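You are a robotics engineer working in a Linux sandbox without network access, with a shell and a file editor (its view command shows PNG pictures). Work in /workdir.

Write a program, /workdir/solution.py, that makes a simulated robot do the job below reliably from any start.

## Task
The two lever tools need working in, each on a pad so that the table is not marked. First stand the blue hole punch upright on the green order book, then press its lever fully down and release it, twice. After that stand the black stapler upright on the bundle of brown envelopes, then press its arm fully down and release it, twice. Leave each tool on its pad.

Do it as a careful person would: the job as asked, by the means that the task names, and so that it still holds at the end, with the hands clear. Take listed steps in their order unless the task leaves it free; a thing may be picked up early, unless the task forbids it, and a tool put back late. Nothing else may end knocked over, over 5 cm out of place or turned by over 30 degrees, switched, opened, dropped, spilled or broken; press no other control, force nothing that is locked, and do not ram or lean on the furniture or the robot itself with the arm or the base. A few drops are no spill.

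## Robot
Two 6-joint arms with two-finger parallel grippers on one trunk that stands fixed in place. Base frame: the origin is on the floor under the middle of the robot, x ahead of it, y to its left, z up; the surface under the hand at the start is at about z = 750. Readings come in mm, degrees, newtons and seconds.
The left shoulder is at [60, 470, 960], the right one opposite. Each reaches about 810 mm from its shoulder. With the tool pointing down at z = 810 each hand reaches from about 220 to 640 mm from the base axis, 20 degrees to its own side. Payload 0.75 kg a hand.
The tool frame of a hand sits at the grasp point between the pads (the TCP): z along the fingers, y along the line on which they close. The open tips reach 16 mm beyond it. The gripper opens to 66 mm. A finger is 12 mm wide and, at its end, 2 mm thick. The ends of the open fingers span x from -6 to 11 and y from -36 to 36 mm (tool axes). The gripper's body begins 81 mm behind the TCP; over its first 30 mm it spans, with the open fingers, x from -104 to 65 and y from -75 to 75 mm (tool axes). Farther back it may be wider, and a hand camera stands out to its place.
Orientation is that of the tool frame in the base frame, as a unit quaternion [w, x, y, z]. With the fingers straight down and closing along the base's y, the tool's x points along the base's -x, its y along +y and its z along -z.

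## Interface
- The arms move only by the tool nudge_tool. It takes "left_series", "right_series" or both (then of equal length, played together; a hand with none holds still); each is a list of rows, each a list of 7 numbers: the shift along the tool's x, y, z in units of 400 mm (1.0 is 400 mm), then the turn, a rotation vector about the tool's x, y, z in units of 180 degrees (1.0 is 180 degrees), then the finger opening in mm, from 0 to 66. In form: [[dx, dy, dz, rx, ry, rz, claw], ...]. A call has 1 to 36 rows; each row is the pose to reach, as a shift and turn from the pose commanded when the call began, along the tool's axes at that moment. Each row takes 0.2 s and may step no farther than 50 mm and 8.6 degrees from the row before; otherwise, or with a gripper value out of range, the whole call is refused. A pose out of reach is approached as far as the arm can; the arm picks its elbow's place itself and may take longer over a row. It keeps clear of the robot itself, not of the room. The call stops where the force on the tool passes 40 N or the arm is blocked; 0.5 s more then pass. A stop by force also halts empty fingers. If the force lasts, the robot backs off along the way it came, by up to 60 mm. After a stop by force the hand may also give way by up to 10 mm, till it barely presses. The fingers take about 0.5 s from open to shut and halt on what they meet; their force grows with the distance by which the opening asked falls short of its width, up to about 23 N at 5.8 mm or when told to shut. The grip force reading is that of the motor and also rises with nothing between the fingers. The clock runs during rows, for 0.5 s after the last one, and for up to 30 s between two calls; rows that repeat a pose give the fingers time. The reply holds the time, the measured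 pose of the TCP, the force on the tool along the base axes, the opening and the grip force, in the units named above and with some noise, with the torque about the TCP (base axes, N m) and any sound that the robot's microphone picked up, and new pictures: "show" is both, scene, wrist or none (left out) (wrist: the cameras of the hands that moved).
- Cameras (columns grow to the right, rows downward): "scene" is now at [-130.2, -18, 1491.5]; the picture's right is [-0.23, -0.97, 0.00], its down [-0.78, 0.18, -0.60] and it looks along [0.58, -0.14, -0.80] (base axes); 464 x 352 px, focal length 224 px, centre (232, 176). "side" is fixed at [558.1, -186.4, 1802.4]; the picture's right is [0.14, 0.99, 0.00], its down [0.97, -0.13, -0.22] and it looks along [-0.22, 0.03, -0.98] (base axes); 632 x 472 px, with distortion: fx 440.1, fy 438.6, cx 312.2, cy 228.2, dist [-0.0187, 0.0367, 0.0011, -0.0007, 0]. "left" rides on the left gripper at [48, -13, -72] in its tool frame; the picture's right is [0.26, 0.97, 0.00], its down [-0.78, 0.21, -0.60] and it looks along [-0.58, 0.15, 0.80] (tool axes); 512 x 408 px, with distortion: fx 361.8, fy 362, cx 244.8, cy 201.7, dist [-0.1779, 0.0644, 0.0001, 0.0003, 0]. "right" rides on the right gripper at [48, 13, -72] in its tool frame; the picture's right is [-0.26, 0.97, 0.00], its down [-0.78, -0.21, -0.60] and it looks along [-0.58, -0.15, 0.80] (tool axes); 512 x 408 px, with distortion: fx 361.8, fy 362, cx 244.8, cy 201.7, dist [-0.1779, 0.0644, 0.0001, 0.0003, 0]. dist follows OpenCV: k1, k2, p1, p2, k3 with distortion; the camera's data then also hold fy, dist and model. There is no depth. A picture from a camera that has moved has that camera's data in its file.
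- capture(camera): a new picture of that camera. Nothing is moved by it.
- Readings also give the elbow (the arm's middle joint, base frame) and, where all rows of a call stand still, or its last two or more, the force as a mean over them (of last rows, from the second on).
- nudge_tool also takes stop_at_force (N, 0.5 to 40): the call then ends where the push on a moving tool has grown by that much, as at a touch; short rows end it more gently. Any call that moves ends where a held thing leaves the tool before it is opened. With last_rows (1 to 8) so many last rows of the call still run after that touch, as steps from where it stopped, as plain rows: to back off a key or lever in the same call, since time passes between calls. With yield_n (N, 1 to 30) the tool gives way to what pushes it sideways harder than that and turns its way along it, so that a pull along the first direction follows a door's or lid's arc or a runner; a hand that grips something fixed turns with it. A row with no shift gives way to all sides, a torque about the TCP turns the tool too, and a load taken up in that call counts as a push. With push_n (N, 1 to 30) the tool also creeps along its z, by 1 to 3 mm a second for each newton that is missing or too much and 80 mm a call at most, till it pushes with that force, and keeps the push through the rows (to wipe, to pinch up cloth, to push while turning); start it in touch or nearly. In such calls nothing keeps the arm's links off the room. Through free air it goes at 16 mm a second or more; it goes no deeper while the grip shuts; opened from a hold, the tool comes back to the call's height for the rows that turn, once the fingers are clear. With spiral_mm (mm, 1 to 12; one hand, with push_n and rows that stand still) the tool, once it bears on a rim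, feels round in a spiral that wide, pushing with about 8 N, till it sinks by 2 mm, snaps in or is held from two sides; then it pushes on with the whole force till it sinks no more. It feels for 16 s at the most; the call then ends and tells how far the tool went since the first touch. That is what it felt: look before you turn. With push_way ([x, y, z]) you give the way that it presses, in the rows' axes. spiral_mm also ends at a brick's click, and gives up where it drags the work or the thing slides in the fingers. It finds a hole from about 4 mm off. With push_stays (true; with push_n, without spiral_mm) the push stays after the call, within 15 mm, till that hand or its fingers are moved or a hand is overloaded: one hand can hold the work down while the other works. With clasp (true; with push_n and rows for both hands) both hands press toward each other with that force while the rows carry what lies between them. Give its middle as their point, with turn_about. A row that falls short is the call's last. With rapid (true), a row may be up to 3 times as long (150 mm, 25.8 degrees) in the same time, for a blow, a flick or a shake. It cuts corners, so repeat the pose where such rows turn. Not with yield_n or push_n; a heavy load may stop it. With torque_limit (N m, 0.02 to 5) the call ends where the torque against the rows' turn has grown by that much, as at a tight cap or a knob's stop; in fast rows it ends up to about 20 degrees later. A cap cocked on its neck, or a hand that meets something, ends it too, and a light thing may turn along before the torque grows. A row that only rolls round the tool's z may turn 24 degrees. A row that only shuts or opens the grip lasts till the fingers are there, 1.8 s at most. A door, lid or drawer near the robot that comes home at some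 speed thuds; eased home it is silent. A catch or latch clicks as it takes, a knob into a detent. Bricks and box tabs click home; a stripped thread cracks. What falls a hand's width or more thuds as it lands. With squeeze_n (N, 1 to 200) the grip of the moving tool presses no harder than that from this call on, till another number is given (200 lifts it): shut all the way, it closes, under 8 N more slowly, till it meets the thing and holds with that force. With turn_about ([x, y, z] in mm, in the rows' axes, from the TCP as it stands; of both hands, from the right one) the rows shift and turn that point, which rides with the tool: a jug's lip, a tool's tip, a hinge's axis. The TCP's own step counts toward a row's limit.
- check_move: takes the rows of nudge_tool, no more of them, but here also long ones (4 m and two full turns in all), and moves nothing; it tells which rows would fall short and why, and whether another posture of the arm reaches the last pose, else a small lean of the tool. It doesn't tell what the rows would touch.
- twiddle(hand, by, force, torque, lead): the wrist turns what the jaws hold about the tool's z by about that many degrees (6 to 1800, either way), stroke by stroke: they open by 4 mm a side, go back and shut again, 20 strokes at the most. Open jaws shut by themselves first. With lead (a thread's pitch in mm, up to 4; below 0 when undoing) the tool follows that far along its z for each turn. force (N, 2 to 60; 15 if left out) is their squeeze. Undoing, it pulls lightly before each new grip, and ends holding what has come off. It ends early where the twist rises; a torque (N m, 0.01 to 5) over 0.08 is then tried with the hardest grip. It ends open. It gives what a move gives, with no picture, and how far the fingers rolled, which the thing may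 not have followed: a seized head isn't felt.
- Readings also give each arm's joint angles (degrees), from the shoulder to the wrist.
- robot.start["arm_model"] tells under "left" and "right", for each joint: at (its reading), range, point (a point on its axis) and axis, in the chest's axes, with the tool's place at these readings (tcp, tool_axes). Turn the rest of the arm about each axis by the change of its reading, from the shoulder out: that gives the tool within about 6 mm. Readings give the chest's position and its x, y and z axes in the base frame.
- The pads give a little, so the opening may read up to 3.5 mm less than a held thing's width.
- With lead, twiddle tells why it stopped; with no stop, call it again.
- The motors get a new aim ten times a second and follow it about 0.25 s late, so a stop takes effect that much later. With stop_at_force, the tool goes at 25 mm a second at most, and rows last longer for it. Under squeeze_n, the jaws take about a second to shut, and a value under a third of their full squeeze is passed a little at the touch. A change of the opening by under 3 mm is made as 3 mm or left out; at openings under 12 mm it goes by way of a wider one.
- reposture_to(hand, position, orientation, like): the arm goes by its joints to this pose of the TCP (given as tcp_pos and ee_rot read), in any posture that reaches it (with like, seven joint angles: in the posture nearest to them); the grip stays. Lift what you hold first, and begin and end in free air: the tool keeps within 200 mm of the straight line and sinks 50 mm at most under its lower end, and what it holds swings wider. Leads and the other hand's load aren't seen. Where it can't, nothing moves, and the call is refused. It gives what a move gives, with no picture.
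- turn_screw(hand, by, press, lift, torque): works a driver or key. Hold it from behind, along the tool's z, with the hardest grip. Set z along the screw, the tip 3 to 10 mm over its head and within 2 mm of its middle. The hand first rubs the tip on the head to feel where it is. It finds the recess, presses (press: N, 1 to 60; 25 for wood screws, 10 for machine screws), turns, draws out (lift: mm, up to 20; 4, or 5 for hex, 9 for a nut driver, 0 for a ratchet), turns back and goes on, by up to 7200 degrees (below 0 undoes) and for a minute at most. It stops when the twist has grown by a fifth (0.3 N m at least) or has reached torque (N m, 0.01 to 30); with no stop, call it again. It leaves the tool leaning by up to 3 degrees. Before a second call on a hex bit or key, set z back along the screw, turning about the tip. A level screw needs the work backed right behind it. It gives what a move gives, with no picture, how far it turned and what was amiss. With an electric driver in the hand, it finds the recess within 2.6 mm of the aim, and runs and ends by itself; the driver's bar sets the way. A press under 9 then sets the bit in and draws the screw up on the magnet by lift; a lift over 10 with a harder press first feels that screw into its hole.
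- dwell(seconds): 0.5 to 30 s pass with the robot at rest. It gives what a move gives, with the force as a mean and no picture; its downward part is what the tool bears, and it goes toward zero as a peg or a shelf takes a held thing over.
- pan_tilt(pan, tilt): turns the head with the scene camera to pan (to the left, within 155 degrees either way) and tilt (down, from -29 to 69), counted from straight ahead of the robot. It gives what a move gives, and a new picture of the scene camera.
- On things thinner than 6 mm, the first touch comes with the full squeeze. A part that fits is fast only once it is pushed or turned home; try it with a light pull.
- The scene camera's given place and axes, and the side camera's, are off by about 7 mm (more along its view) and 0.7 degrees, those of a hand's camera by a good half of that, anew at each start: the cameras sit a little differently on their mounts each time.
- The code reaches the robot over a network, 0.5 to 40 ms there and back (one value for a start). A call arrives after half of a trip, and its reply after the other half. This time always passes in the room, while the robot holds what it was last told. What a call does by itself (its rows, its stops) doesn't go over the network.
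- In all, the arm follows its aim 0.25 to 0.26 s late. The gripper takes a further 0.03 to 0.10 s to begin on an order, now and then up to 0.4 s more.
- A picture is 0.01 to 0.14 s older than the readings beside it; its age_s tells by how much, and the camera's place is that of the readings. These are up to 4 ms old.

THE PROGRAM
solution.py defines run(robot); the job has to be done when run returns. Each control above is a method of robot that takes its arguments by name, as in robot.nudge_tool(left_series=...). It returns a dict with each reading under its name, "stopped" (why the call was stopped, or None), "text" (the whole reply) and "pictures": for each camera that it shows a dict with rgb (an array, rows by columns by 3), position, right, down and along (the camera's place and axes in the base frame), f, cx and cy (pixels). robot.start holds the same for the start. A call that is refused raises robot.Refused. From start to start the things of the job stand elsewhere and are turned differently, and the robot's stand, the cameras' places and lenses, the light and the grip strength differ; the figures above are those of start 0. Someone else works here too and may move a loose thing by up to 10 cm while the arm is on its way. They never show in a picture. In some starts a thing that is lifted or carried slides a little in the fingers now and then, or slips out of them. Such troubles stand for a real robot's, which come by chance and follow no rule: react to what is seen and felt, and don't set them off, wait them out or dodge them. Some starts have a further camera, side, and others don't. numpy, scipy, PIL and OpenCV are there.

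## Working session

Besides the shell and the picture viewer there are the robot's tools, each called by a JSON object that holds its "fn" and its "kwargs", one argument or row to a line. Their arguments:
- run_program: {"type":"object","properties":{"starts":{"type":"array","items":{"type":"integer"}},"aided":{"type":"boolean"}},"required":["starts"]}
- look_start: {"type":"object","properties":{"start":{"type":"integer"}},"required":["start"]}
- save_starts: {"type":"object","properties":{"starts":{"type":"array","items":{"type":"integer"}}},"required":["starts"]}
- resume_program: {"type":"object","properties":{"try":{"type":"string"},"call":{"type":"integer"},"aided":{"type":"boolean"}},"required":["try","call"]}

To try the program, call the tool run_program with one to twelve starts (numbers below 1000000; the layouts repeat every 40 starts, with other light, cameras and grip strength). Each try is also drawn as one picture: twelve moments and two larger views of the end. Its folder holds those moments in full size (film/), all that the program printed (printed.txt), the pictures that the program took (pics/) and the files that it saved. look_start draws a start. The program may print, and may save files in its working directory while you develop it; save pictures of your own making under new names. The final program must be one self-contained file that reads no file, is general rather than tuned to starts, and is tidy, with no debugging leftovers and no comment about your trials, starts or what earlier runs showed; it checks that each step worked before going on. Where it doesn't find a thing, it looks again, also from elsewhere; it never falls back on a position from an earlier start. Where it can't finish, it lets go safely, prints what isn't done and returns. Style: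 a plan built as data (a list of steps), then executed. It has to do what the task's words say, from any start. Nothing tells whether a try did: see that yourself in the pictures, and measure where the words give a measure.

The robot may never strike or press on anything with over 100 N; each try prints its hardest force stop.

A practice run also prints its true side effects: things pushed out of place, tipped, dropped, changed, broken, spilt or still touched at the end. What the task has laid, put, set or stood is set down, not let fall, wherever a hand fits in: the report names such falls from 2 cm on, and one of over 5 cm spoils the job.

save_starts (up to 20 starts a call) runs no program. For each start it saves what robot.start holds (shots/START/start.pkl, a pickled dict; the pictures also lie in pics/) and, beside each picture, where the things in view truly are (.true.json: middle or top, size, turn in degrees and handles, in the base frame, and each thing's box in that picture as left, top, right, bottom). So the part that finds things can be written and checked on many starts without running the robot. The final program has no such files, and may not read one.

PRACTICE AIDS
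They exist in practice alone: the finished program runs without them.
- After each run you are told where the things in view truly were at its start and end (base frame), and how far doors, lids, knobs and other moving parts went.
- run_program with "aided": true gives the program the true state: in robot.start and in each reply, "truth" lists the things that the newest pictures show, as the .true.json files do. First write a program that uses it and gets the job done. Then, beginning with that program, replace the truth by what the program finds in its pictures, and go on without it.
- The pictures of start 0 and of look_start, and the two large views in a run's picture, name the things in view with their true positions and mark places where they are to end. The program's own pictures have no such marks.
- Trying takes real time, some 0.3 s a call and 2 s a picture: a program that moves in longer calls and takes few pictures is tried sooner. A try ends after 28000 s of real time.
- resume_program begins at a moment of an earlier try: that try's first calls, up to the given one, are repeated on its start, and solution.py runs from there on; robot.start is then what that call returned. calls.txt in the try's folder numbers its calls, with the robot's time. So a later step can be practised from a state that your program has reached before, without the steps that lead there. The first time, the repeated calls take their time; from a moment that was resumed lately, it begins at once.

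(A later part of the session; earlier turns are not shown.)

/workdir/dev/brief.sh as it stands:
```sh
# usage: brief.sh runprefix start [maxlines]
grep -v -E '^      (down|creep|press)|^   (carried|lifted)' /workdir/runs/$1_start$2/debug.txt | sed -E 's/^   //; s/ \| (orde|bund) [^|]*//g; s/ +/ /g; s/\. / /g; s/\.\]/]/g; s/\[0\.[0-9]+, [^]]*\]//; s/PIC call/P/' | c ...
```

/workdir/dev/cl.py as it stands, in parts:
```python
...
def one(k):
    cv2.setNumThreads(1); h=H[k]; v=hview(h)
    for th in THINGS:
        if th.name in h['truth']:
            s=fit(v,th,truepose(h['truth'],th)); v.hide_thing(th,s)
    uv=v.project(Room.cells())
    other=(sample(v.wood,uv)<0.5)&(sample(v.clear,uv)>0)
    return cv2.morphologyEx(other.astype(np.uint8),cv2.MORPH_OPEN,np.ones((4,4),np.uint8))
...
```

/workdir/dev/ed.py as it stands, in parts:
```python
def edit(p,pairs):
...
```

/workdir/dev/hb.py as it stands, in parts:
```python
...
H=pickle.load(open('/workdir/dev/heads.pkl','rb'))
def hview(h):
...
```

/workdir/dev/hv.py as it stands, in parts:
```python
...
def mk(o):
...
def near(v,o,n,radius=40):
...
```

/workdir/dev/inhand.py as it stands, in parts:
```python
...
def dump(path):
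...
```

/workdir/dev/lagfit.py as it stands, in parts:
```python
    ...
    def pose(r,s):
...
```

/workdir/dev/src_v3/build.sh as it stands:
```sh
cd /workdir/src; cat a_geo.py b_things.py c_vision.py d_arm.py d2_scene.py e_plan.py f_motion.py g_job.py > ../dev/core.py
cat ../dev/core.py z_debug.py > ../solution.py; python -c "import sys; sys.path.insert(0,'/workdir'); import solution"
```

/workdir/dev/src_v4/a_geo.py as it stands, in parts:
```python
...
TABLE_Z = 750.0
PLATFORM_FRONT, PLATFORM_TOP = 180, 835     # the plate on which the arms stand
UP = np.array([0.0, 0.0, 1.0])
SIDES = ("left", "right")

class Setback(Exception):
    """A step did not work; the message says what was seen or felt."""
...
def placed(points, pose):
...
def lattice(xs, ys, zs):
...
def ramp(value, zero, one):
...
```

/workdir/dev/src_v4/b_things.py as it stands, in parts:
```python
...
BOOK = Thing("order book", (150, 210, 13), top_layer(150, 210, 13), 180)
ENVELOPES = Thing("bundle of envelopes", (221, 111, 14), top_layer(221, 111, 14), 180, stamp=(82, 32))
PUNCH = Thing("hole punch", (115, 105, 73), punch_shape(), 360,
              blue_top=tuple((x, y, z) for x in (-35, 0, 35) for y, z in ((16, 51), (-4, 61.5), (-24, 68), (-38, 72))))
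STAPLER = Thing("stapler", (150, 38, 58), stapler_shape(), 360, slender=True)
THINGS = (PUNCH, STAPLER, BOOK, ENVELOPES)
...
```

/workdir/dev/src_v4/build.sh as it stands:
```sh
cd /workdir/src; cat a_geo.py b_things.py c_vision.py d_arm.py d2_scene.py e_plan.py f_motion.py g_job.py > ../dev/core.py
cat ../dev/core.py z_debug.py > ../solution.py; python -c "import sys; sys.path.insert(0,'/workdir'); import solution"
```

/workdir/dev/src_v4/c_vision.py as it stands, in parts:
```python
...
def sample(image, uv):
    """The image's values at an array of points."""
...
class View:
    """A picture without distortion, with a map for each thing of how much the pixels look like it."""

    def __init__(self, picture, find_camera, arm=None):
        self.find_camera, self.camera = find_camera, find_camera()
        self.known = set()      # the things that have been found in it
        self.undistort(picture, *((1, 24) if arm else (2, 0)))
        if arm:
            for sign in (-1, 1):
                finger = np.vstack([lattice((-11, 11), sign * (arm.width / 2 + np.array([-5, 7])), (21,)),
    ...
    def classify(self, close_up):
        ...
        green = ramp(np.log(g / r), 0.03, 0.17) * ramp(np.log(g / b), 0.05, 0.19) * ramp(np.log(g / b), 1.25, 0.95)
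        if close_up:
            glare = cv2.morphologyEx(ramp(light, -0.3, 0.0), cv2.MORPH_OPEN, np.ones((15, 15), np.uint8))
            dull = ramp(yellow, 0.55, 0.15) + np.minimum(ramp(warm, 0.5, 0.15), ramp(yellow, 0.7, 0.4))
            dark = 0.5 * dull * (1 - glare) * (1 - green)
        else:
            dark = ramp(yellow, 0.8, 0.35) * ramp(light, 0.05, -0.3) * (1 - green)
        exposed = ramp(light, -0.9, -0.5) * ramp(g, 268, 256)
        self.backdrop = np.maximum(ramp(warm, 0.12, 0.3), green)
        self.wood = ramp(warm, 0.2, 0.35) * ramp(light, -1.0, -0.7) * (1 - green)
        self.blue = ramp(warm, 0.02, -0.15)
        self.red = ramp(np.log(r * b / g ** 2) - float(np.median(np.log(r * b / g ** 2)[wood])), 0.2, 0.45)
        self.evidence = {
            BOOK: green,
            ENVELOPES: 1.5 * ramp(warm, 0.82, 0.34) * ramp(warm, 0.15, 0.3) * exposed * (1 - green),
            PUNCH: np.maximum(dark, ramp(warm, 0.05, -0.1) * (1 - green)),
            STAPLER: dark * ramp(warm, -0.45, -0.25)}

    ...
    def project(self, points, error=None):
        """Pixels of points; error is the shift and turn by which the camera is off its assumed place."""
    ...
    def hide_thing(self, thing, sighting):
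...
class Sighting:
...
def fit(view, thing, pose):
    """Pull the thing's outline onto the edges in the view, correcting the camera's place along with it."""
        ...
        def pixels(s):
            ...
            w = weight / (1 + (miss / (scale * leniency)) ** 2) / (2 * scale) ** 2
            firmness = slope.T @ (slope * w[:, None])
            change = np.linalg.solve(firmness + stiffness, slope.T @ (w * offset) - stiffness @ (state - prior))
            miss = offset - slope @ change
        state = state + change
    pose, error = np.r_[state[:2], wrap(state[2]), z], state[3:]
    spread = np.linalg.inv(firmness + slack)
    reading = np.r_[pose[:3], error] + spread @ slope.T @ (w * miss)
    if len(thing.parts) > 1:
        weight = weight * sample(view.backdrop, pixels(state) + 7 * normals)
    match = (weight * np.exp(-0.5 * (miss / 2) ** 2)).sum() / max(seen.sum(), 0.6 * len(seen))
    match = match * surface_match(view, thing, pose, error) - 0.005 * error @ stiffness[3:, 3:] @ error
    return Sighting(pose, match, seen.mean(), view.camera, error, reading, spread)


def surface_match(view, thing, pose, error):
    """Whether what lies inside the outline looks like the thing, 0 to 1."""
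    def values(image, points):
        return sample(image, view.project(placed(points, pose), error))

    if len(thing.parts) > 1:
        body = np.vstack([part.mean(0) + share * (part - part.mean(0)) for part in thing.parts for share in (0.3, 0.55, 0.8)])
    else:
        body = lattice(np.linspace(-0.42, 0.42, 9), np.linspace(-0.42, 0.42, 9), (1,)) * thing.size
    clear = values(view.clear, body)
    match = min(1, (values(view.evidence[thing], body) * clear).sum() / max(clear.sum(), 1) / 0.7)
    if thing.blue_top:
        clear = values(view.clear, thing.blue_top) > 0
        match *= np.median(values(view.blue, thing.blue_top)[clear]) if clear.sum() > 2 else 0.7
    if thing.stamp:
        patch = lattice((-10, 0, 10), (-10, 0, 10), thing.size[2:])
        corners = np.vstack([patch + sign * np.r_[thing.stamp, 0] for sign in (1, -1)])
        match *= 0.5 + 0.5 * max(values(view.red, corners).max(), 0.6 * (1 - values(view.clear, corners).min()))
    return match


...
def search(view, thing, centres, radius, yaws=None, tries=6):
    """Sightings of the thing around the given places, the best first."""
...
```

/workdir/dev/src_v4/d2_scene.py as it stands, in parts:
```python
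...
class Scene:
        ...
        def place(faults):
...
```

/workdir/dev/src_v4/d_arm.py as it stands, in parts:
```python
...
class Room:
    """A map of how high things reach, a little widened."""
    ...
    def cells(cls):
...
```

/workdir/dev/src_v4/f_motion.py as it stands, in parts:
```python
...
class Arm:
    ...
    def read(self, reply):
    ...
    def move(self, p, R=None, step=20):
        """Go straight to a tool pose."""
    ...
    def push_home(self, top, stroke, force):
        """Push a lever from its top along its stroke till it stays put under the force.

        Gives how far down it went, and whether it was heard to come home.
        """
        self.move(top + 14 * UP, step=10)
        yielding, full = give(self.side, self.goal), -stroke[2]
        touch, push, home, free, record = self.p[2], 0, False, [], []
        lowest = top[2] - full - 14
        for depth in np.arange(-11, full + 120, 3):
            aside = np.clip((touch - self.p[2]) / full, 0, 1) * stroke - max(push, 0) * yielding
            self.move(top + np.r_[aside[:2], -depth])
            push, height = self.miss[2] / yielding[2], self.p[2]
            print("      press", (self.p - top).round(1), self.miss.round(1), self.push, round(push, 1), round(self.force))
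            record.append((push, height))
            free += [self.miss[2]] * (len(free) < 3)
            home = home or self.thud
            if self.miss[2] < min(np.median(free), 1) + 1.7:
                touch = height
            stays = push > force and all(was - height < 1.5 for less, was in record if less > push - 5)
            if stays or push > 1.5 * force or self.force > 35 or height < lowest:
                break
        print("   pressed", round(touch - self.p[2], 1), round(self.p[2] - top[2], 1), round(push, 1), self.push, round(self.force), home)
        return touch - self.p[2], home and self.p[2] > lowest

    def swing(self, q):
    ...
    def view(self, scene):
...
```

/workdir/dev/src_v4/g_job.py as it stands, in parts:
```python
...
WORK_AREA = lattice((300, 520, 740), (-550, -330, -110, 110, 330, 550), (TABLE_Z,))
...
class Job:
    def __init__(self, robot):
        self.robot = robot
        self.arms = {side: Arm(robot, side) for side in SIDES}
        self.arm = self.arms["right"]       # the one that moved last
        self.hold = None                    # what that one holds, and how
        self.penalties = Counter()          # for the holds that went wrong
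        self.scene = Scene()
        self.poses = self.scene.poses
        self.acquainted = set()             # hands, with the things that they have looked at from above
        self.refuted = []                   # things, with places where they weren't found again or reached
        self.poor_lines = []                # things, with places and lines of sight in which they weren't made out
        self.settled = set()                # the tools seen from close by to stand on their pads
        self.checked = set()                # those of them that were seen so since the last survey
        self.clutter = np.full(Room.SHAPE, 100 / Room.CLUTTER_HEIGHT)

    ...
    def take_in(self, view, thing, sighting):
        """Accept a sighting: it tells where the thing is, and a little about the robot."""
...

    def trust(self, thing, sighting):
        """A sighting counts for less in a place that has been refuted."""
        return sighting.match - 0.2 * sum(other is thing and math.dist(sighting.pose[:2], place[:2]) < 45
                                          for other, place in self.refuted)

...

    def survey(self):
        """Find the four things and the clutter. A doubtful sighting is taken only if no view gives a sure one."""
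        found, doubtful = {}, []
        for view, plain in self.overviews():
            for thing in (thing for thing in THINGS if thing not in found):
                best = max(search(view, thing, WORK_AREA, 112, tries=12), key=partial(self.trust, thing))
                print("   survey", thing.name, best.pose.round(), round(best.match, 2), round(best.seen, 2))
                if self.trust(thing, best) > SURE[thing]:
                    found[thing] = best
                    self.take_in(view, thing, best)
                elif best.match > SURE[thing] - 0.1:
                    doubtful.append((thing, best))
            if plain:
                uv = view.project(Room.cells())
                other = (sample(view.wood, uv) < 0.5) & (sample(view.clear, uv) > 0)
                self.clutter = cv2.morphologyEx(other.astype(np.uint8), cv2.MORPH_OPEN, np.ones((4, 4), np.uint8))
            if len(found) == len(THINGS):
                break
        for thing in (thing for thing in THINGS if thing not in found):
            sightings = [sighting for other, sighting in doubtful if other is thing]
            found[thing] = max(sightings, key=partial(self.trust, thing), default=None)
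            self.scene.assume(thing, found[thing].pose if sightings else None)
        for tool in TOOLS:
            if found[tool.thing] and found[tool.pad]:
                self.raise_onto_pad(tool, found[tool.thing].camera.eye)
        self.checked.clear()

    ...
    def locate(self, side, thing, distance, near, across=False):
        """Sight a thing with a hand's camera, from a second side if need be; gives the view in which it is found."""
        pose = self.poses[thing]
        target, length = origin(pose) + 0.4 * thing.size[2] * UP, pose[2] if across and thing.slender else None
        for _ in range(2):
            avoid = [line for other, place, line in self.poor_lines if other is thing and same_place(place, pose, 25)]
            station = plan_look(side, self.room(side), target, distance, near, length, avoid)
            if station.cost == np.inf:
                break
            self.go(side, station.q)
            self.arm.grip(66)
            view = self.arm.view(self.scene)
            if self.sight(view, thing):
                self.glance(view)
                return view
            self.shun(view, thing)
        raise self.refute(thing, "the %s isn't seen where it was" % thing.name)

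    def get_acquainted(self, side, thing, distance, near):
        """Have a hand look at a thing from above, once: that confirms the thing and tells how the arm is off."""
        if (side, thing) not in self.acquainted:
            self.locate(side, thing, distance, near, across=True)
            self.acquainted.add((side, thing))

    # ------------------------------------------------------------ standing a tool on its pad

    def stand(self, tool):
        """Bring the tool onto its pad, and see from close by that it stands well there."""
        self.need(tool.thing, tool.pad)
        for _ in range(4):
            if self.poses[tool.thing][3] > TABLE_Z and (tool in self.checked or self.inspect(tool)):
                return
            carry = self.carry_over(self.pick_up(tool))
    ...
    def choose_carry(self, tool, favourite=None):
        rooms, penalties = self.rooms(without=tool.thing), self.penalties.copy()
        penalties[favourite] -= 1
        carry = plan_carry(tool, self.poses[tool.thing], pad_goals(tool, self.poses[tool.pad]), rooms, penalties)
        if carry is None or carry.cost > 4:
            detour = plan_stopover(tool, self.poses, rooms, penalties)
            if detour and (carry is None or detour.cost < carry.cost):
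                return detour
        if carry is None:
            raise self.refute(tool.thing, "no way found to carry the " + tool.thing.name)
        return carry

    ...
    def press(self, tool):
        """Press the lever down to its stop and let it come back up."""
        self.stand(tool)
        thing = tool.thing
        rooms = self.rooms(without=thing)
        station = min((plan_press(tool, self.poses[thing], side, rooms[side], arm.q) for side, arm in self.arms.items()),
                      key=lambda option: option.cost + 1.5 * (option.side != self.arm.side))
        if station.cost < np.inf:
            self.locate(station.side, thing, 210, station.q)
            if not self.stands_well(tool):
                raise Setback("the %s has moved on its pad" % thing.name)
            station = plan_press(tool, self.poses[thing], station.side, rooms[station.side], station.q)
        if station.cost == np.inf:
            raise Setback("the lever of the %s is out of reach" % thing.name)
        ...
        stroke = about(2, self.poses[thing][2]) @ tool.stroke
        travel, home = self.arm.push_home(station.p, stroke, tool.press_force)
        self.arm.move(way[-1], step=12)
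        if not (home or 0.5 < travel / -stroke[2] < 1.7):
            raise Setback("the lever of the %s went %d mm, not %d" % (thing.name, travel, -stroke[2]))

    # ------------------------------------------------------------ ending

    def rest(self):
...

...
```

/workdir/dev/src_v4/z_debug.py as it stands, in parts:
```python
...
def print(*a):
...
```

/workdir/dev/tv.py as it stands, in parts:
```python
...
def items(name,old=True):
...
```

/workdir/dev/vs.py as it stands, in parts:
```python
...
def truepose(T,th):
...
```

```bash
cd /workdir/dev; python - <<'E'
from ed import edit
edit('c_vision.py',[
("""        self.backdrop = np.maximum(ramp(warm, 0.12, 0.3), green)
        self.wood = ramp(warm, 0.2, 0.35) * ramp(light, -1.0, -0.7) * (1 - green)
""","""        self.wood = np.maximum(ramp(warm, 0.2, 0.35) * ramp(light, -1.0, -0.7) * (1 - green), ramp(g, 238, 250))
        ground = np.maximum(ramp(warm, 0.12, 0.3), green)
        self.backdrop = {BOOK: np.ones_like(green), ENVELOPES: self.wood, PUNCH: ground, STAPLER: ground}
"""),
("""    if len(thing.parts) > 1:
        weight = weight * sample(view.backdrop, pixels(state) + 7 * normals)
""","""    weight = weight * sample(view.backdrop[thing], pixels(state) + 7 * normals)
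"""),
('''"""A picture without distortion, with a map for each thing of how much the pixels look like it."""''',
 '''"""A picture without distortion, with maps of how much the pixels look like each thing and like its backdrop."""'''),
])
edit('a_geo.py',[("PLATFORM_FRONT, PLATFORM_TOP = 180, 835     # the plate on which the arms stand\n",
"PLATFORM_FRONT, PLATFORM_TOP = 180, 835     # the plate on which the arms stand\nGAP_END = 300                               # up to here the head may look down between that plate and the table\n")])
edit('g_job.py',[
("""        self.acquainted = set()             # hands, with the things that they have looked at from above
""","""        self.confirmed = {}                 # for each hand and thing, the pose in which its camera last found it
"""),
(("    def trust(self, thing, sighting):","    def survey(self):"),'''    def is_confirmed(self, thing, pose, sides=SIDES):
        places = [self.confirmed[side, thing] for side in sides if (side, thing) in self.confirmed]
        return any(math.dist(pose[:2], place[:2]) < 45 for place in places)

    def trust(self, thing, sighting):
        """A sighting counts for more in a place that has been confirmed, and for less in one that has been refuted."""
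        refuted = sum(other is thing and math.dist(sighting.pose[:2], place[:2]) < 45 for other, place in self.refuted)
        return sighting.match + 0.12 * self.is_confirmed(thing, sighting.pose) - 0.2 * refuted

    def refute(self, things, why):
        """The setback for things that may not be where they seemed to be."""
        self.refuted += [(thing, self.poses[thing]) for thing in things]
        return Setback(why)

'''),
("""                best = max(search(view, thing, WORK_AREA, 112, tries=12), key=partial(self.trust, thing))
""","""                sightings = search(view, thing, WORK_AREA, 112, tries=12)
                if thing in self.poses:
                    sightings.append(fit(view, thing, np.r_[self.poses[thing][:3], TABLE_Z]))
                best = max(sightings, key=partial(self.trust, thing))
"""),
("""                other = (sample(view.wood, uv) < 0.5) & (sample(view.clear, uv) > 0)
""","""                other = (sample(view.wood, uv) < 0.5) & (sample(view.clear, uv) > 0) & (Room.cells()[..., 0] > GAP_END)
"""),
("""                self.take_in(view, thing, best)
                return True
        return False
""","""                self.take_in(view, thing, best)
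                self.confirmed[self.arm.side, thing] = self.poses[thing]
                return True
        return False
"""),
("""raise self.refute(thing, "the %s isn't seen where it was" % thing.name)""","""raise self.refute([thing], "the %s isn't seen where it was" % thing.name)"""),
(("    def get_acquainted(","    # ------------------------------------------------------------ standing"),'''    def get_acquainted(self, side, thing, distance, near):
        """Have a hand look at a thing from above, once for each place: that confirms it and tells how the arm is off."""
        if not self.is_confirmed(thing, self.poses[thing], [side]):
            self.locate(side, thing, distance, near, across=True)

'''),
("""            raise self.refute(tool.thing, "no way found to carry the " + tool.thing.name)
""","""            unsure = [thing for thing in (tool.thing, tool.pad) if not self.is_confirmed(thing, self.poses[thing])]
            raise self.refute(unsure, "no way found to carry the " + tool.thing.name)
"""),
])
E
sh ../src/build.sh; sed -i 's/other=(sample(v.wood,uv)<0.5)&(sample(v.clear,uv)>0)/other=(sample(v.wood,uv)<0.5)\&(sample(v.clear,uv)>0)\&(Room.cells()[...,0]>300)/' cl.py; python cl.py; (python hv.py core_v4; python hv.py core) | cut -c1-200
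```

```text
85 [(1504, 'r1097'), (147, 'r17'), (0, 'r98'), (0, 'r96'), (0, 'r94'), (0, 'r93'), (0, 'r92'), (0, 'r91'), (0, 'r90'), (0, 'r9'), (0, 'r89'), (0, 'r88'), (0, 'r87'), (0, 'r86'), (0, 'r85'), (0, 'r84'), (0, 'r83'), (0, 'r82'), (0, 'r81'), (0, 'r80'), (0, 'r8'), (0, 'r7'), (0, 'r6'), (0, 'r5'), (0, 'r4')]
bundle of envelopes 69 right [ 0. 40. 53. 66. 74.] wrong [28. 40. 47.] clipped 8 [50. 75. 78.]
     017_100/127:0 023_1082/118:37 016_81/114:39 017_94/148:46 016_82/134:49 023_1110/117:49
hole punch 91 right [43. 60. 67. 70. 75.] wrong [35. 45. 73.] clipped 34 [54. 71. 79.]
     014_19/70:42 023_1089/73:50 017_94/17:53 022_1061/55:62 014_9/65:62 016_88/54:63
order book 64 right [80. 81. 87. 91. 94.] wrong [48. 54. 65.] clipped 5 [80. 84. 90.]
     015_38/9:79 022_1016/9:80 017_118/9:81 017_100/16:83 023_1090/10:84 014_9/9:86
stapler 96 right [19. 33. 43. 55. 71.] wrong [17. 28. 50.] clipped 39 [19. 56. 69.]
     016_84/198:18 022_100/158:24 017_100/264:32 017_100/194:33 016_83/161:35 016_91/180:38
under bundle of envelopes 65 right [26. 37. 42. 47. 60.] wrong [14. 29. 33.] clipped 9 [36. 44. 49.]
     023_1109/165:25 023_1110/162:35 023_1099/184:37 016_83/161:37 015_33/243:38 023_1089/238:39
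under order book 68 right [57. 66. 70. 82. 91.] wrong [34. 67. 70.] clipped 11 [69. 80. 83.]
     015_29/51:56 017_104/223:65 022_1064/52:65 015_30/51:65 017_104/52:66 016_82/67:68
bundle of envelopes 69 right [ 0. 15. 36. 59. 70.] wrong [26. 36. 44.] clipped 8 [22. 62. 74.]
     017_100/127:0 016_82/134:13 023_1109/109:14 023_1082/118:21 023_1113/126:21 022_100/113:21
hole punch 91 right [43. 60. 67. 70. 75.] wrong [35. 45. 73.] clipped 34 [54. 71. 79.]
     014_19/70:42 023_1089/73:50 017_94/17:53 022_1061/55:62 014_9/65:62 016_88/54:63
order book 64 right [80. 81. 87. 91. 94.] wrong [48. 54. 65.] clipped 5 [80. 84. 90.]
     015_38/9:79 022_1016/9:80 017_118/9:81 017_100/16:83 023_1090/10:84 014_9/9:86
stapler 96 right [19. 33. 43. 55. 71.] wrong [17. 28. 50.] clipped 39 [19. 56. 69.]
     016_84/198:18 022_100/158:24 017_100/264:32 017_100/194:33 016_83/161:35 016_91/180:38
under bundle of envelopes 65 right [12. 14. 20. 31. 49.] wrong [12. 20. 31.] clipped 9 [12. 15. 37.]
     023_1110/162:11 022_1061/173:12 022_100/158:14 017_118/154:14 023_1110/194:14 016_83/161:16
under order book 68 right [57. 66. 70. 82. 91.] wrong [34. 67. 70.] clipped 11 [69. 80. 83.]
     015_29/51:56 017_104/223:65 022_1064/52:65 015_30/51:65 017_104/52:66 016_82/67:68
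```

View /workdir/dev/m.png

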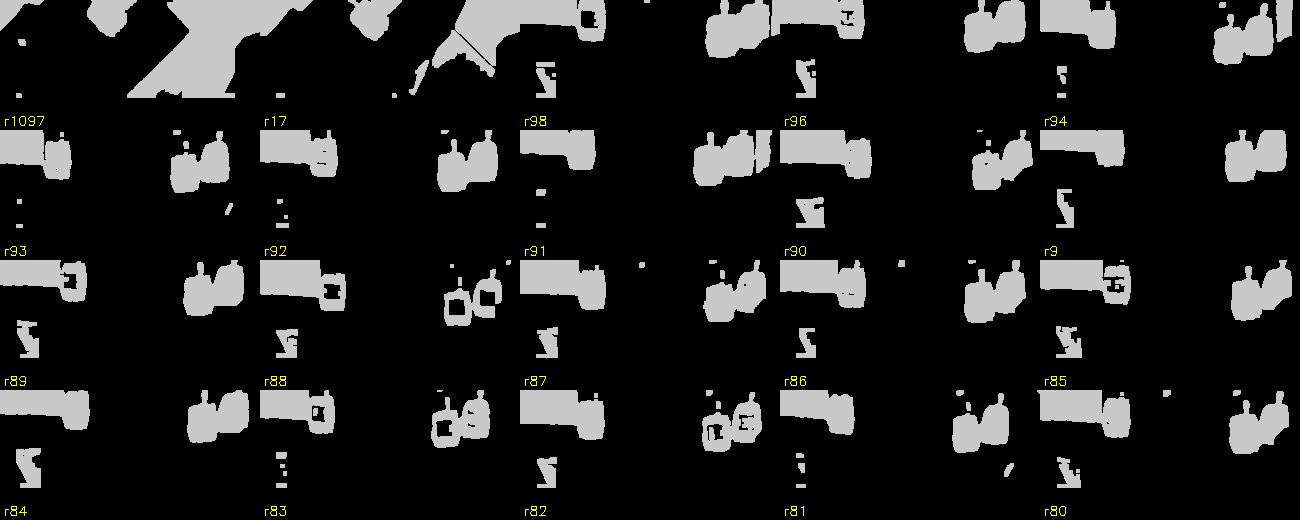

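```bash
cd /workdir/dev; python - <<'E'
from ed import edit
edit('c_vision.py',[
("""        ground = np.maximum(ramp(warm, 0.12, 0.3), green)
        self.backdrop = {BOOK: np.ones_like(green), ENVELOPES: self.wood, PUNCH: ground, STAPLER: ground}
""","""        self.backdrop = np.maximum(ramp(warm, 0.12, 0.3), green)
"""),
("""    weight = weight * sample(view.backdrop[thing], pixels(state) + 7 * normals)
""","""    if len(thing.parts) > 1:
        weight = weight * sample(view.backdrop, pixels(state) + 7 * normals)
"""),
('''"""A picture without distortion, with maps of how much the pixels look like each thing and like its backdrop."""''',
'''"""A picture without distortion, with a map for each thing of how much the pixels look like it."""'''),
])
E
sh ../src/build.sh; cat > t2.py <<'E'
from vs import *
import sys; sys.argv=['x','core']
from hb import hview, H
import hv, multiprocessing as mp
def share(v,s,d):
    pts=np.array([[ (110+d)*x,(55+d)*y,0] for x in np.linspace(-1,1,9) for y in np.linspace(-1,1,5) if max(abs(x),abs(y))==1])
    uv=v.project(placed(pts,s.pose),s.error); c=sample(v.clear,uv)>0
    w=sample(v.wood,uv)
    return (w*c).sum()/max(c.sum(),1), ((1-w)*c).mean()
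def head(k):
    cv2.setNumThreads(1); h=H[k]; v=hview(h); out=[]
    for th in THINGS:
        if th.name not in h['truth']: continue
        tp=truepose(h['truth'],th); s=fit(v,th,tp)
        if th is ENVELOPES:
            if s.match>.35: out.append(('true head',h['name'],s.match,*share(v,s,30)))
            for w in search(v,th,WORK_AREA,112,tries=12):
                if math.dist(w.pose[:2],tp[:2])>60 and w.match>.28: out.append(('false head',h['name'],w.match,*share(v,w,30),w.pose[:3].round()))
        elif s.match>.48: v.hide_thing(th,s)
    return out
def hand(k):
    cv2.setNumThreads(1); o=hv.V[k]; n=ENVELOPES.name
    if n not in o['truth'] or not (o['what'].startswith('look bundle') or o['what'].startswith('look stap') and o['inspect']): return []
    v=hv.mk(o)
    if o['inspect']:
        s,_=hv.near(v,o,'stapler')
        if s: v.hide_thing(STAPLER,s)
    s,_=hv.near(v,o,n)
    return [('true hand',o['name'],s.match,*share(v,s,30))] if s and s.match>.3 else []
if __name__=='__main__':
    with mp.Pool(2) as P: R=sum(P.map(head,range(len(H)),chunksize=4)+P.map(hand,range(len(hv.V)),chunksize=4),[])
    pickle.dump(R,open('ring.pkl','wb'))
    for kind in ('true head','true hand'):
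        r=[x for x in R if x[0]==kind]; print(kind,len(r),np.percentile([x[3] for x in r],[0,3,10,25,50])*100, np.percentile([x[4] for x in r],[100,97,90,75,50])*100)
    for x in sorted((x for x in R if x[0]=='false head'),key=lambda x:-x[2])[:25]: print(x[1],*(round(float(v),2) for v in x[2:5]),x[5])
E
time python t2.py
```

```text
true head 238 [ 91.7  98.4 100.  100.  100. ] [8.3 1.5 0.  0.  0. ]
true hand 132 [ 58.6  78.2  90.8  99.1 100. ] [24.1 13.7  5.3  0.5  0. ]
e1109 0.48 0.53 0.37 [ 335. -598.   90.]
s1028 0.48 0.98 0.01 [569. 239.   1.]
s1075 0.48 1.0 0.0 [340. 661.   3.]
e1016 0.46 0.5 0.38 [ 322. -596.   90.]
r1109 0.46 0.5 0.38 [ 334. -606.   90.]
r1016 0.46 0.5 0.38 [ 322. -597.   90.]
s1049 0.45 0.75 0.23 [ 387. -367.    0.]
s1045 0.43 1.0 0.0 [580. -53. 156.]
r1090 0.42 0.68 0.08 [ 307. -646.   91.]
r1016 0.39 0.64 0.29 [ 322. -471.   90.]
r1016 0.39 0.56 0.33 [ 322. -425.   90.]
e17 0.39 0.55 0.38 [854. 382. 138.]
s25 0.39 1.0 0.0 [561. 171.  18.]
s1078 0.39 0.77 0.12 [421. 655.  87.]
e1090 0.39 0.88 0.04 [ 306. -643.   91.]
e1097 0.38 0.6 0.31 [873. 411. 135.]
s1028 0.38 1.0 0.0 [571. 124.   1.]
s1007 0.38 1.0 0.0 [634.  35. 175.]
s1062 0.37 0.93 0.04 [614. 122.  27.]
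s1070 0.37 0.86 0.06 [353. 647.   3.]
r85 0.37 0.77 0.12 [440. 627.  87.]
s34 0.37 0.92 0.04 [608.  83.  20.]
s16 0.37 0.7 0.23 [ 333. -418.   90.]
s1070 0.37 0.86 0.06 [352. 647.   3.]
s1065 0.37 1.0 0.0 [568. 167.  17.]
real	4m7.192s
user	7m46.999s
sys	0m8.280s
```

```bash
cd /workdir/dev; python - <<'E'
from ed import edit
edit('c_vision.py',[
("""    if thing.stamp:
        patch =""","""    if thing.stamp:     # pale wood may have the paper's colour, but it has no stamp and often ends at the table's edge
        around = np.array([[140 * x, 85 * y, 0] for x, y, _ in lattice(np.linspace(-1, 1, 9), np.linspace(-1, 1, 5), (0,))
                           if max(abs(x), abs(y)) == 1])
        match *= ramp(((1 - values(view.wood, around)) * values(view.clear, around)).mean(), 0.6, 0.1)
        patch ="""),
])
E
python - <<'E'
import re
p='/workdir/src/c_vision.py'; s=open(p).read()
old=s[s.index("        around = np.array([[140"):s.index("        match *= ramp(((1 - values")]
new="""        grid = lattice(np.linspace(-1, 1, 9), np.linspace(-1, 1, 5), (0,))
        around = grid[np.abs(grid).max(1) == 1] * (np.array(thing.size) / 2 + 30)
"""
open(p,'w').write(s.replace(old,new))
E
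sh ../src/build.sh; python hv.py core | grep -A1 bundle | cut -c1-200; time python hb.py hb5.pkl bund
```

```text
bundle of envelopes 69 right [ 0. 38. 53. 66. 74.] wrong [28. 39. 46.] clipped 8 [50. 75. 78.]
     017_100/127:0 016_82/134:35 023_1082/118:37 016_81/114:39 017_94/148:42 023_1110/117:49
--
under bundle of envelopes 65 right [26. 36. 40. 47. 60.] wrong [14. 26. 32.] clipped 9 [36. 44. 49.]
     023_1109/165:25 016_83/161:34 023_1110/162:35 023_1099/184:37 022_100/158:38 015_33/243:38
bundle of envelopes 261 visible 149 right pct [35. 46. 51. 56. 60.] wrong pct [21. 34. 37. 48.]
  missed [('s2', 34, 35)]
  fooled []
real	3m53.983s
user	7m15.649s
sys	0m11.549s
```

```bash
cd /workdir/dev; grep -n -B28 -A22 "went 3 mm" ../runs/023_start1110/debug.txt | cut -c1-170 | sed -E 's/ \| (orde|bund) [^|]*//g'; echo; grep -B16 -A10 "met something" ../runs/023_start1111/debug.txt | cut -c1-170| sed -E 's/ \| (orde|bund) [^|]*//g'
```

```text
145-   set [562.4 144.4 803.7] [ 2.3 -0.1  6.7] 9.0 32.6
146-   PIC call 162  ['left'] hole 610,-151,782 -77 t0| stap 561,138,780 7 t0
147-   look stapler [561. 144.   7. 764.] 0.47 [0.47, 0.47, 0.23, 0.23, 0.08, 0.47] 1.0
148-   glance bundle of envelopes [558. 147.   6. 750.] 0.35 0.64
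149-   look bundle of envelopes [558. 147.   7. 750.] 0.35 [0.35, 0.25, 0.09, 0.06, 0.35] 0.64
150-   look bundle of envelopes [558. 147.   7. 750.] 0.35 [0.35, 0.33, 0.11, 0.09, 0.35] 0.64
151-   inspect [558. 145.   7. 750.] 0 0 margin 33 off [ 3. -2.  0. 14.]
152-done: stand the stapler on the envelopes
153-   PIC call 165  ['left'] hole 610,-151,782 -77 t0| stap 561,138,780 7 t0
154-   look stapler [559. 142.   6. 764.] 0.57 [0.38, 0.37, 0.37, 0.33, 0.07, 0.57] 0.84
155-   glance bundle of envelopes [561. 144.   6. 750.] 0.65 0.57
156-      press [1.8 1.5 9.7] [ 1.8  1.5 -1.3] 4.9 -0.9 9
157-      press [0.7 2.1 5.6] [ 0.7  2.1 -2.4] 3.7 -1.7 5
158-      press [1.9 3.  4.5] [ 1.9  3.  -0.5] 5.6 -0.4 8
159-      press [1.5 2.8 1.4] [ 1.5  2.8 -0.6] 5.2 -0.4 9
160-      press [ 1.8  2.3 -0.5] [1.8 2.3 0.5] 6.0 0.3 8
161-      press [ 1.3  2.1 -2.4] [1.9 2.1 1.6] 7.3 1.1 10
162-      press [ 0.6  2.  -5.2] [2.  1.9 1.8] 7.4 1.3 10
163-      press [ -1.3   2.  -11.4] [ 1.   1.9 -1.4] 6.8 -1.0 15
164-      press [ 2.1 -0.3 -8.9] [ 2.1 -0.3  4.1] 3.5 3.0 28
165-      press [  1.7   0.  -10.2] [ 2.8 -0.7  5.8] 5.1 4.2 15
166-      press [  1.    0.3 -13.9] [ 2.5 -0.6  5.1] 8.4 3.7 14
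167-      press [  0.8   0.1 -14.7] [ 2.8 -0.7  7.3] 12.4 5.2 24
168-      press [  0.9   0.  -14.7] [ 3.7 -1.1 10.3] 14.9 7.4 25
169-      press [  1.2  -0.2 -14.7] [ 4.7 -1.8 13.3] 18.0 9.5 24
170-      press [  1.7  -0.3 -14.8] [ 6.  -2.4 16.2] 19.5 11.6 26
171-      press [  1.8  -0.2 -14.7] [ 6.8 -2.8 19.3] 18.8 13.8 26
172-   pressed 3.3 -14.7 13.8 18.8 26 False
173:setback (press the stapler a first time): the lever of the stapler went 3 mm, not 14
174-   PIC call 189 229.3 ['scene'] hole 610,-151,782 -77 t0| stap 564,136,780 7 t0
175-   survey hole punch [ 636. -158.  -77.  750.] 0.68 1.0
176-   survey stapler [586. 142.   7. 750.] 0.71 1.0
177-   survey order book [ 621. -148.   14.  750.] 0.74 0.78
178-   survey bundle of envelopes [569. 141.   6. 750.] 0.52 0.94
179-   PIC call 194  ['left'] hole 610,-151,782 -77 t0| stap 564,136,780 7 t0
180-   look stapler [564. 142.   7. 764.] 0.47 [0.47, 0.47, 0.23, 0.22, 0.07, 0.47] 1.0
181-   glance bundle of envelopes [562. 144.   6. 750.] 0.45 0.55
182-   look bundle of envelopes [562. 144.   6. 750.] 0.45 [0.45, 0.15, 0.1, 0.07, 0.45] 0.55
183-   inspect [560. 144.   6. 750.] 0 0 margin 32 off [ 4. -3.  0. 14.]
184-   PIC call 197  ['left'] hole 610,-151,782 -77 t0| stap 564,136,780 7 t0
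185-   look stapler [563. 140.   6. 764.] 0.56 [0.56, 0.54, 0.38, 0.34, 0.06, 0.56] 0.85
186-   glance bundle of envelopes [564. 143.   7. 750.] 0.79 0.57
187-      press [ 0.5  1.1 11. ] [ 0.5  1.1 -0. ] 6.0 -0.0 10
188-      press [0.6 1.4 8.2] [0.6 1.4 0.2] 6.1 0.1 10
189-      press [0.5 1.3 5.4] [0.5 1.2 0.4] 6.3 0.3 9
190-      press [0.3 1.5 1.2] [ 0.4  1.4 -0.8] 5.3 -0.6 10
191-      press [0.6 1.6 0.5] [0.6 1.6 1.5] 5.7 1.0 9
192-      press [-0.   1.7 -3.2] [0.3 1.5 0.8] 6.9 0.5 12
193-      press [-0.6  1.9 -6.3] [-0.4  1.8  0.7] 6.3 0.5 7
194-      press [-0.3  1.5 -7.4] [-0.1  1.4  2.6] 8.2 1.8 9
195-      press [-0.5  1.4 -9.6] [0.5 1.1 3.4] 9.6 2.4 12

   glance stapler [ 322.  163. -105.  750.] 0.62 0.46
   PIC call 17  ['right'] hole 349,-170,769 -149 t0| stap 315,146,766 -104 t0
   look hole punch [ 348. -168. -149.  750.] 0.73 [0.73, 0.26, 0.18, 0.13, 0.13, 0.72] 0.83
   plan right 90 44 -90 [ 663. -168.  264.  763.] 1.0 [ 66.  45.  81. -36.  86.  49.] [  42.   51.   82. -110.   50.   45.] z [13. 13. 13. 29. 29. 29. 29. 29.]
      creep [-0.3 -0.6 -1.4]
      creep [1.  0.3 1.3]
      creep [0.  0.6 1.8]
   PIC call 24  ['right'] hole 349,-170,769 -149 t0| stap 315,146,766 -104 t0
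   close 42 [-2. -4.  1.] 0.55 0.48
      creep [ 0.8 -0.1  1.8]
      creep [ 0.5 -0.2  1.4]
      creep [ 0.8 -0.4  2.5]
      creep [-0.1 -0.7  1.8]
      creep [0.9 0.7 4. ]
      creep [1.1 1.6 4.9]
      creep [0.6 1.5 5. ]
setback (stand the hole punch on the order book): the fingers met something on their way
   PIC call 38 57.5 ['scene'] hole 349,-170,769 -149 t0| stap 315,146,766 -104 t0
   survey hole punch [ 347. -165. -149.  750.] 0.72 1.0
   survey stapler [ 316.  154. -104.  750.] 0.78 1.0
   survey order book [ 670. -168.   85.  750.] 0.89 1.0
   survey bundle of envelopes [609.  83. 140. 750.] 0.52 1.0
   PIC call 43  ['right'] hole 349,-170,769 -149 t0| stap 315,146,766 -104 t0
   look hole punch [ 348. -168. -149.  750.] 0.73 [0.73, 0.38, 0.28, 0.27, 0.25, 0.73] 0.84
   plan right 90 54 -90 [ 663. -169.  264.  763.] 1.5 [ 64.  39.  86. -30.  78.  46.] [  42.   51.   83. -111.   50.   46.] z [18. 13. 13. 20. 29. 29. 29. 29.]
      creep [ 0.2 -0.8 -0.7]
      creep [ 0.2 -1.2 -1.6]
```

```bash
cd /workdir/runs; python - <<'E'
import glob,numpy as np
R={'hole':[], 'stap':[]}
for f in sorted(glob.glob('01[6-7]_*/debug.txt')+glob.glob('02[2-3]_*/debug.txt')):
    L=open(f).read().split('\n'); k='hole'
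    for l in L:
        if l.startswith('done: stand the stapler'): k='stap'
        if l.startswith('   pressed'):
            w=l.split(); R[k].append((f.split('/')[0],float(w[1]),float(w[2]),float(w[3]),w[-1]))
for k,r in R.items():
    print(k,len(r),'travel',np.percentile([x[1] for x in r],[0,3,10,50,90,97,100]).round(1),'depth',np.percentile([x[2] for x in r],[0,3,10,50,90,97,100]).round(1),'thud',sum(x[4]=='True' for x in r))
    print(sorted(r,key=lambda x:x[1])[:6]); print(sorted(r,key=lambda x:-x[1])[:3])
E
grep -h -c "went .* mm" 01[5-7]_*/debug.txt 02[2-3]_*/debug.txt | sort | uniq -c; grep "went .* mm" 01[5-7]_*/debug.txt 02[2-3]_*/debug.txt | cut -c1-150
```

```text
hole 90 travel [10.6 15.2 17.6 19.4 20.5 21.4 22.9] depth [-20.7 -20.3 -18.4 -16.6 -13.  -11.7 -10.4] thud 82
[('022_start1045', 10.6, -18.8, 19.3, 'False'), ('022_start1061', 11.5, -20.7, 19.1, 'True'), ('017_start102', 15.2, -18.1, 18.9, 'True'), ('022_start1038', 15.2, -17.2, 19.4, 'True'), ('022_start1060', 16.6, -16.7, 19.6, 'True'), ('016_start86', 17.1, -17.3, 19.6, 'False')]
[('017_start103', 22.9, -17.6, 19.6, 'True'), ('016_start91', 21.7, -15.9, 18.0, 'True'), ('016_start91', 21.5, -15.8, 18.0, 'True')]
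stap 92 travel [ 2.9  8.   9.6 14.4 16.  17.1 18.5] depth [-25.5 -17.4 -14.9 -12.7 -10.7 -10.1  -9.3] thud 86
[('017_start118', 2.9, -17.6, 13.1, 'True'), ('023_start1110', 3.3, -14.7, 13.8, 'False'), ('022_start1045', 7.7, -10.9, 12.1, 'True'), ('023_start1097', 8.1, -10.7, 14.3, 'True'), ('023_start1110', 8.3, -14.6, 13.7, 'True'), ('023_start1112', 8.3, -12.4, 13.1, 'True')]
[('022_start1016', 18.5, -13.0, 13.2, 'True'), ('016_start80', 18.2, -13.0, 12.0, 'True'), ('017_start102', 17.1, -13.9, 13.2, 'True')]
     56 0
      2 1
017_start118/debug.txt:setback (press the stapler a second time): the lever of the stapler went 2 mm, not 14
023_start1110/debug.txt:setback (press the stapler a first time): the lever of the stapler went 3 mm, not 14
```

```bash
cd /workdir/dev; python - <<'E'
from ed import edit
edit('f_motion.py',[
("""        Gives how far down it went, and whether it was heard to come home.
""","""        True if it went all the way: by its sound, by its travel from the touch on, or by the height of its stop.
"""),
("touch, push, home, free, record = self.p[2], 0, False, [], []","touch, push, heard, free, record = self.p[2], 0, False, [], []"),
("home = home or self.thud","heard = heard or self.thud"),
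("self.push, round(self.force), home)","self.push, round(self.force), heard)"),
("        return touch - self.p[2], home and self.p[2] > lowest\n",
 "        return height > lowest and (heard or 0.5 < (touch - height) / full < 1.7 or 0.9 < (top[2] - height) / full < 1.45)\n"),
])
edit('g_job.py',[
(("        travel, home = self.arm.push_home(","    # ------------------------------------------------------------ ending"),
'''        home = self.arm.push_home(station.p, stroke, tool.press_force)
        self.arm.move(way[-1], step=12)
        if not home:
            raise Setback("the lever of the %s didn't go down to its stop" % thing.name)

'''),
])
E
sh ../src/build.sh
```

```text
(no output)
```

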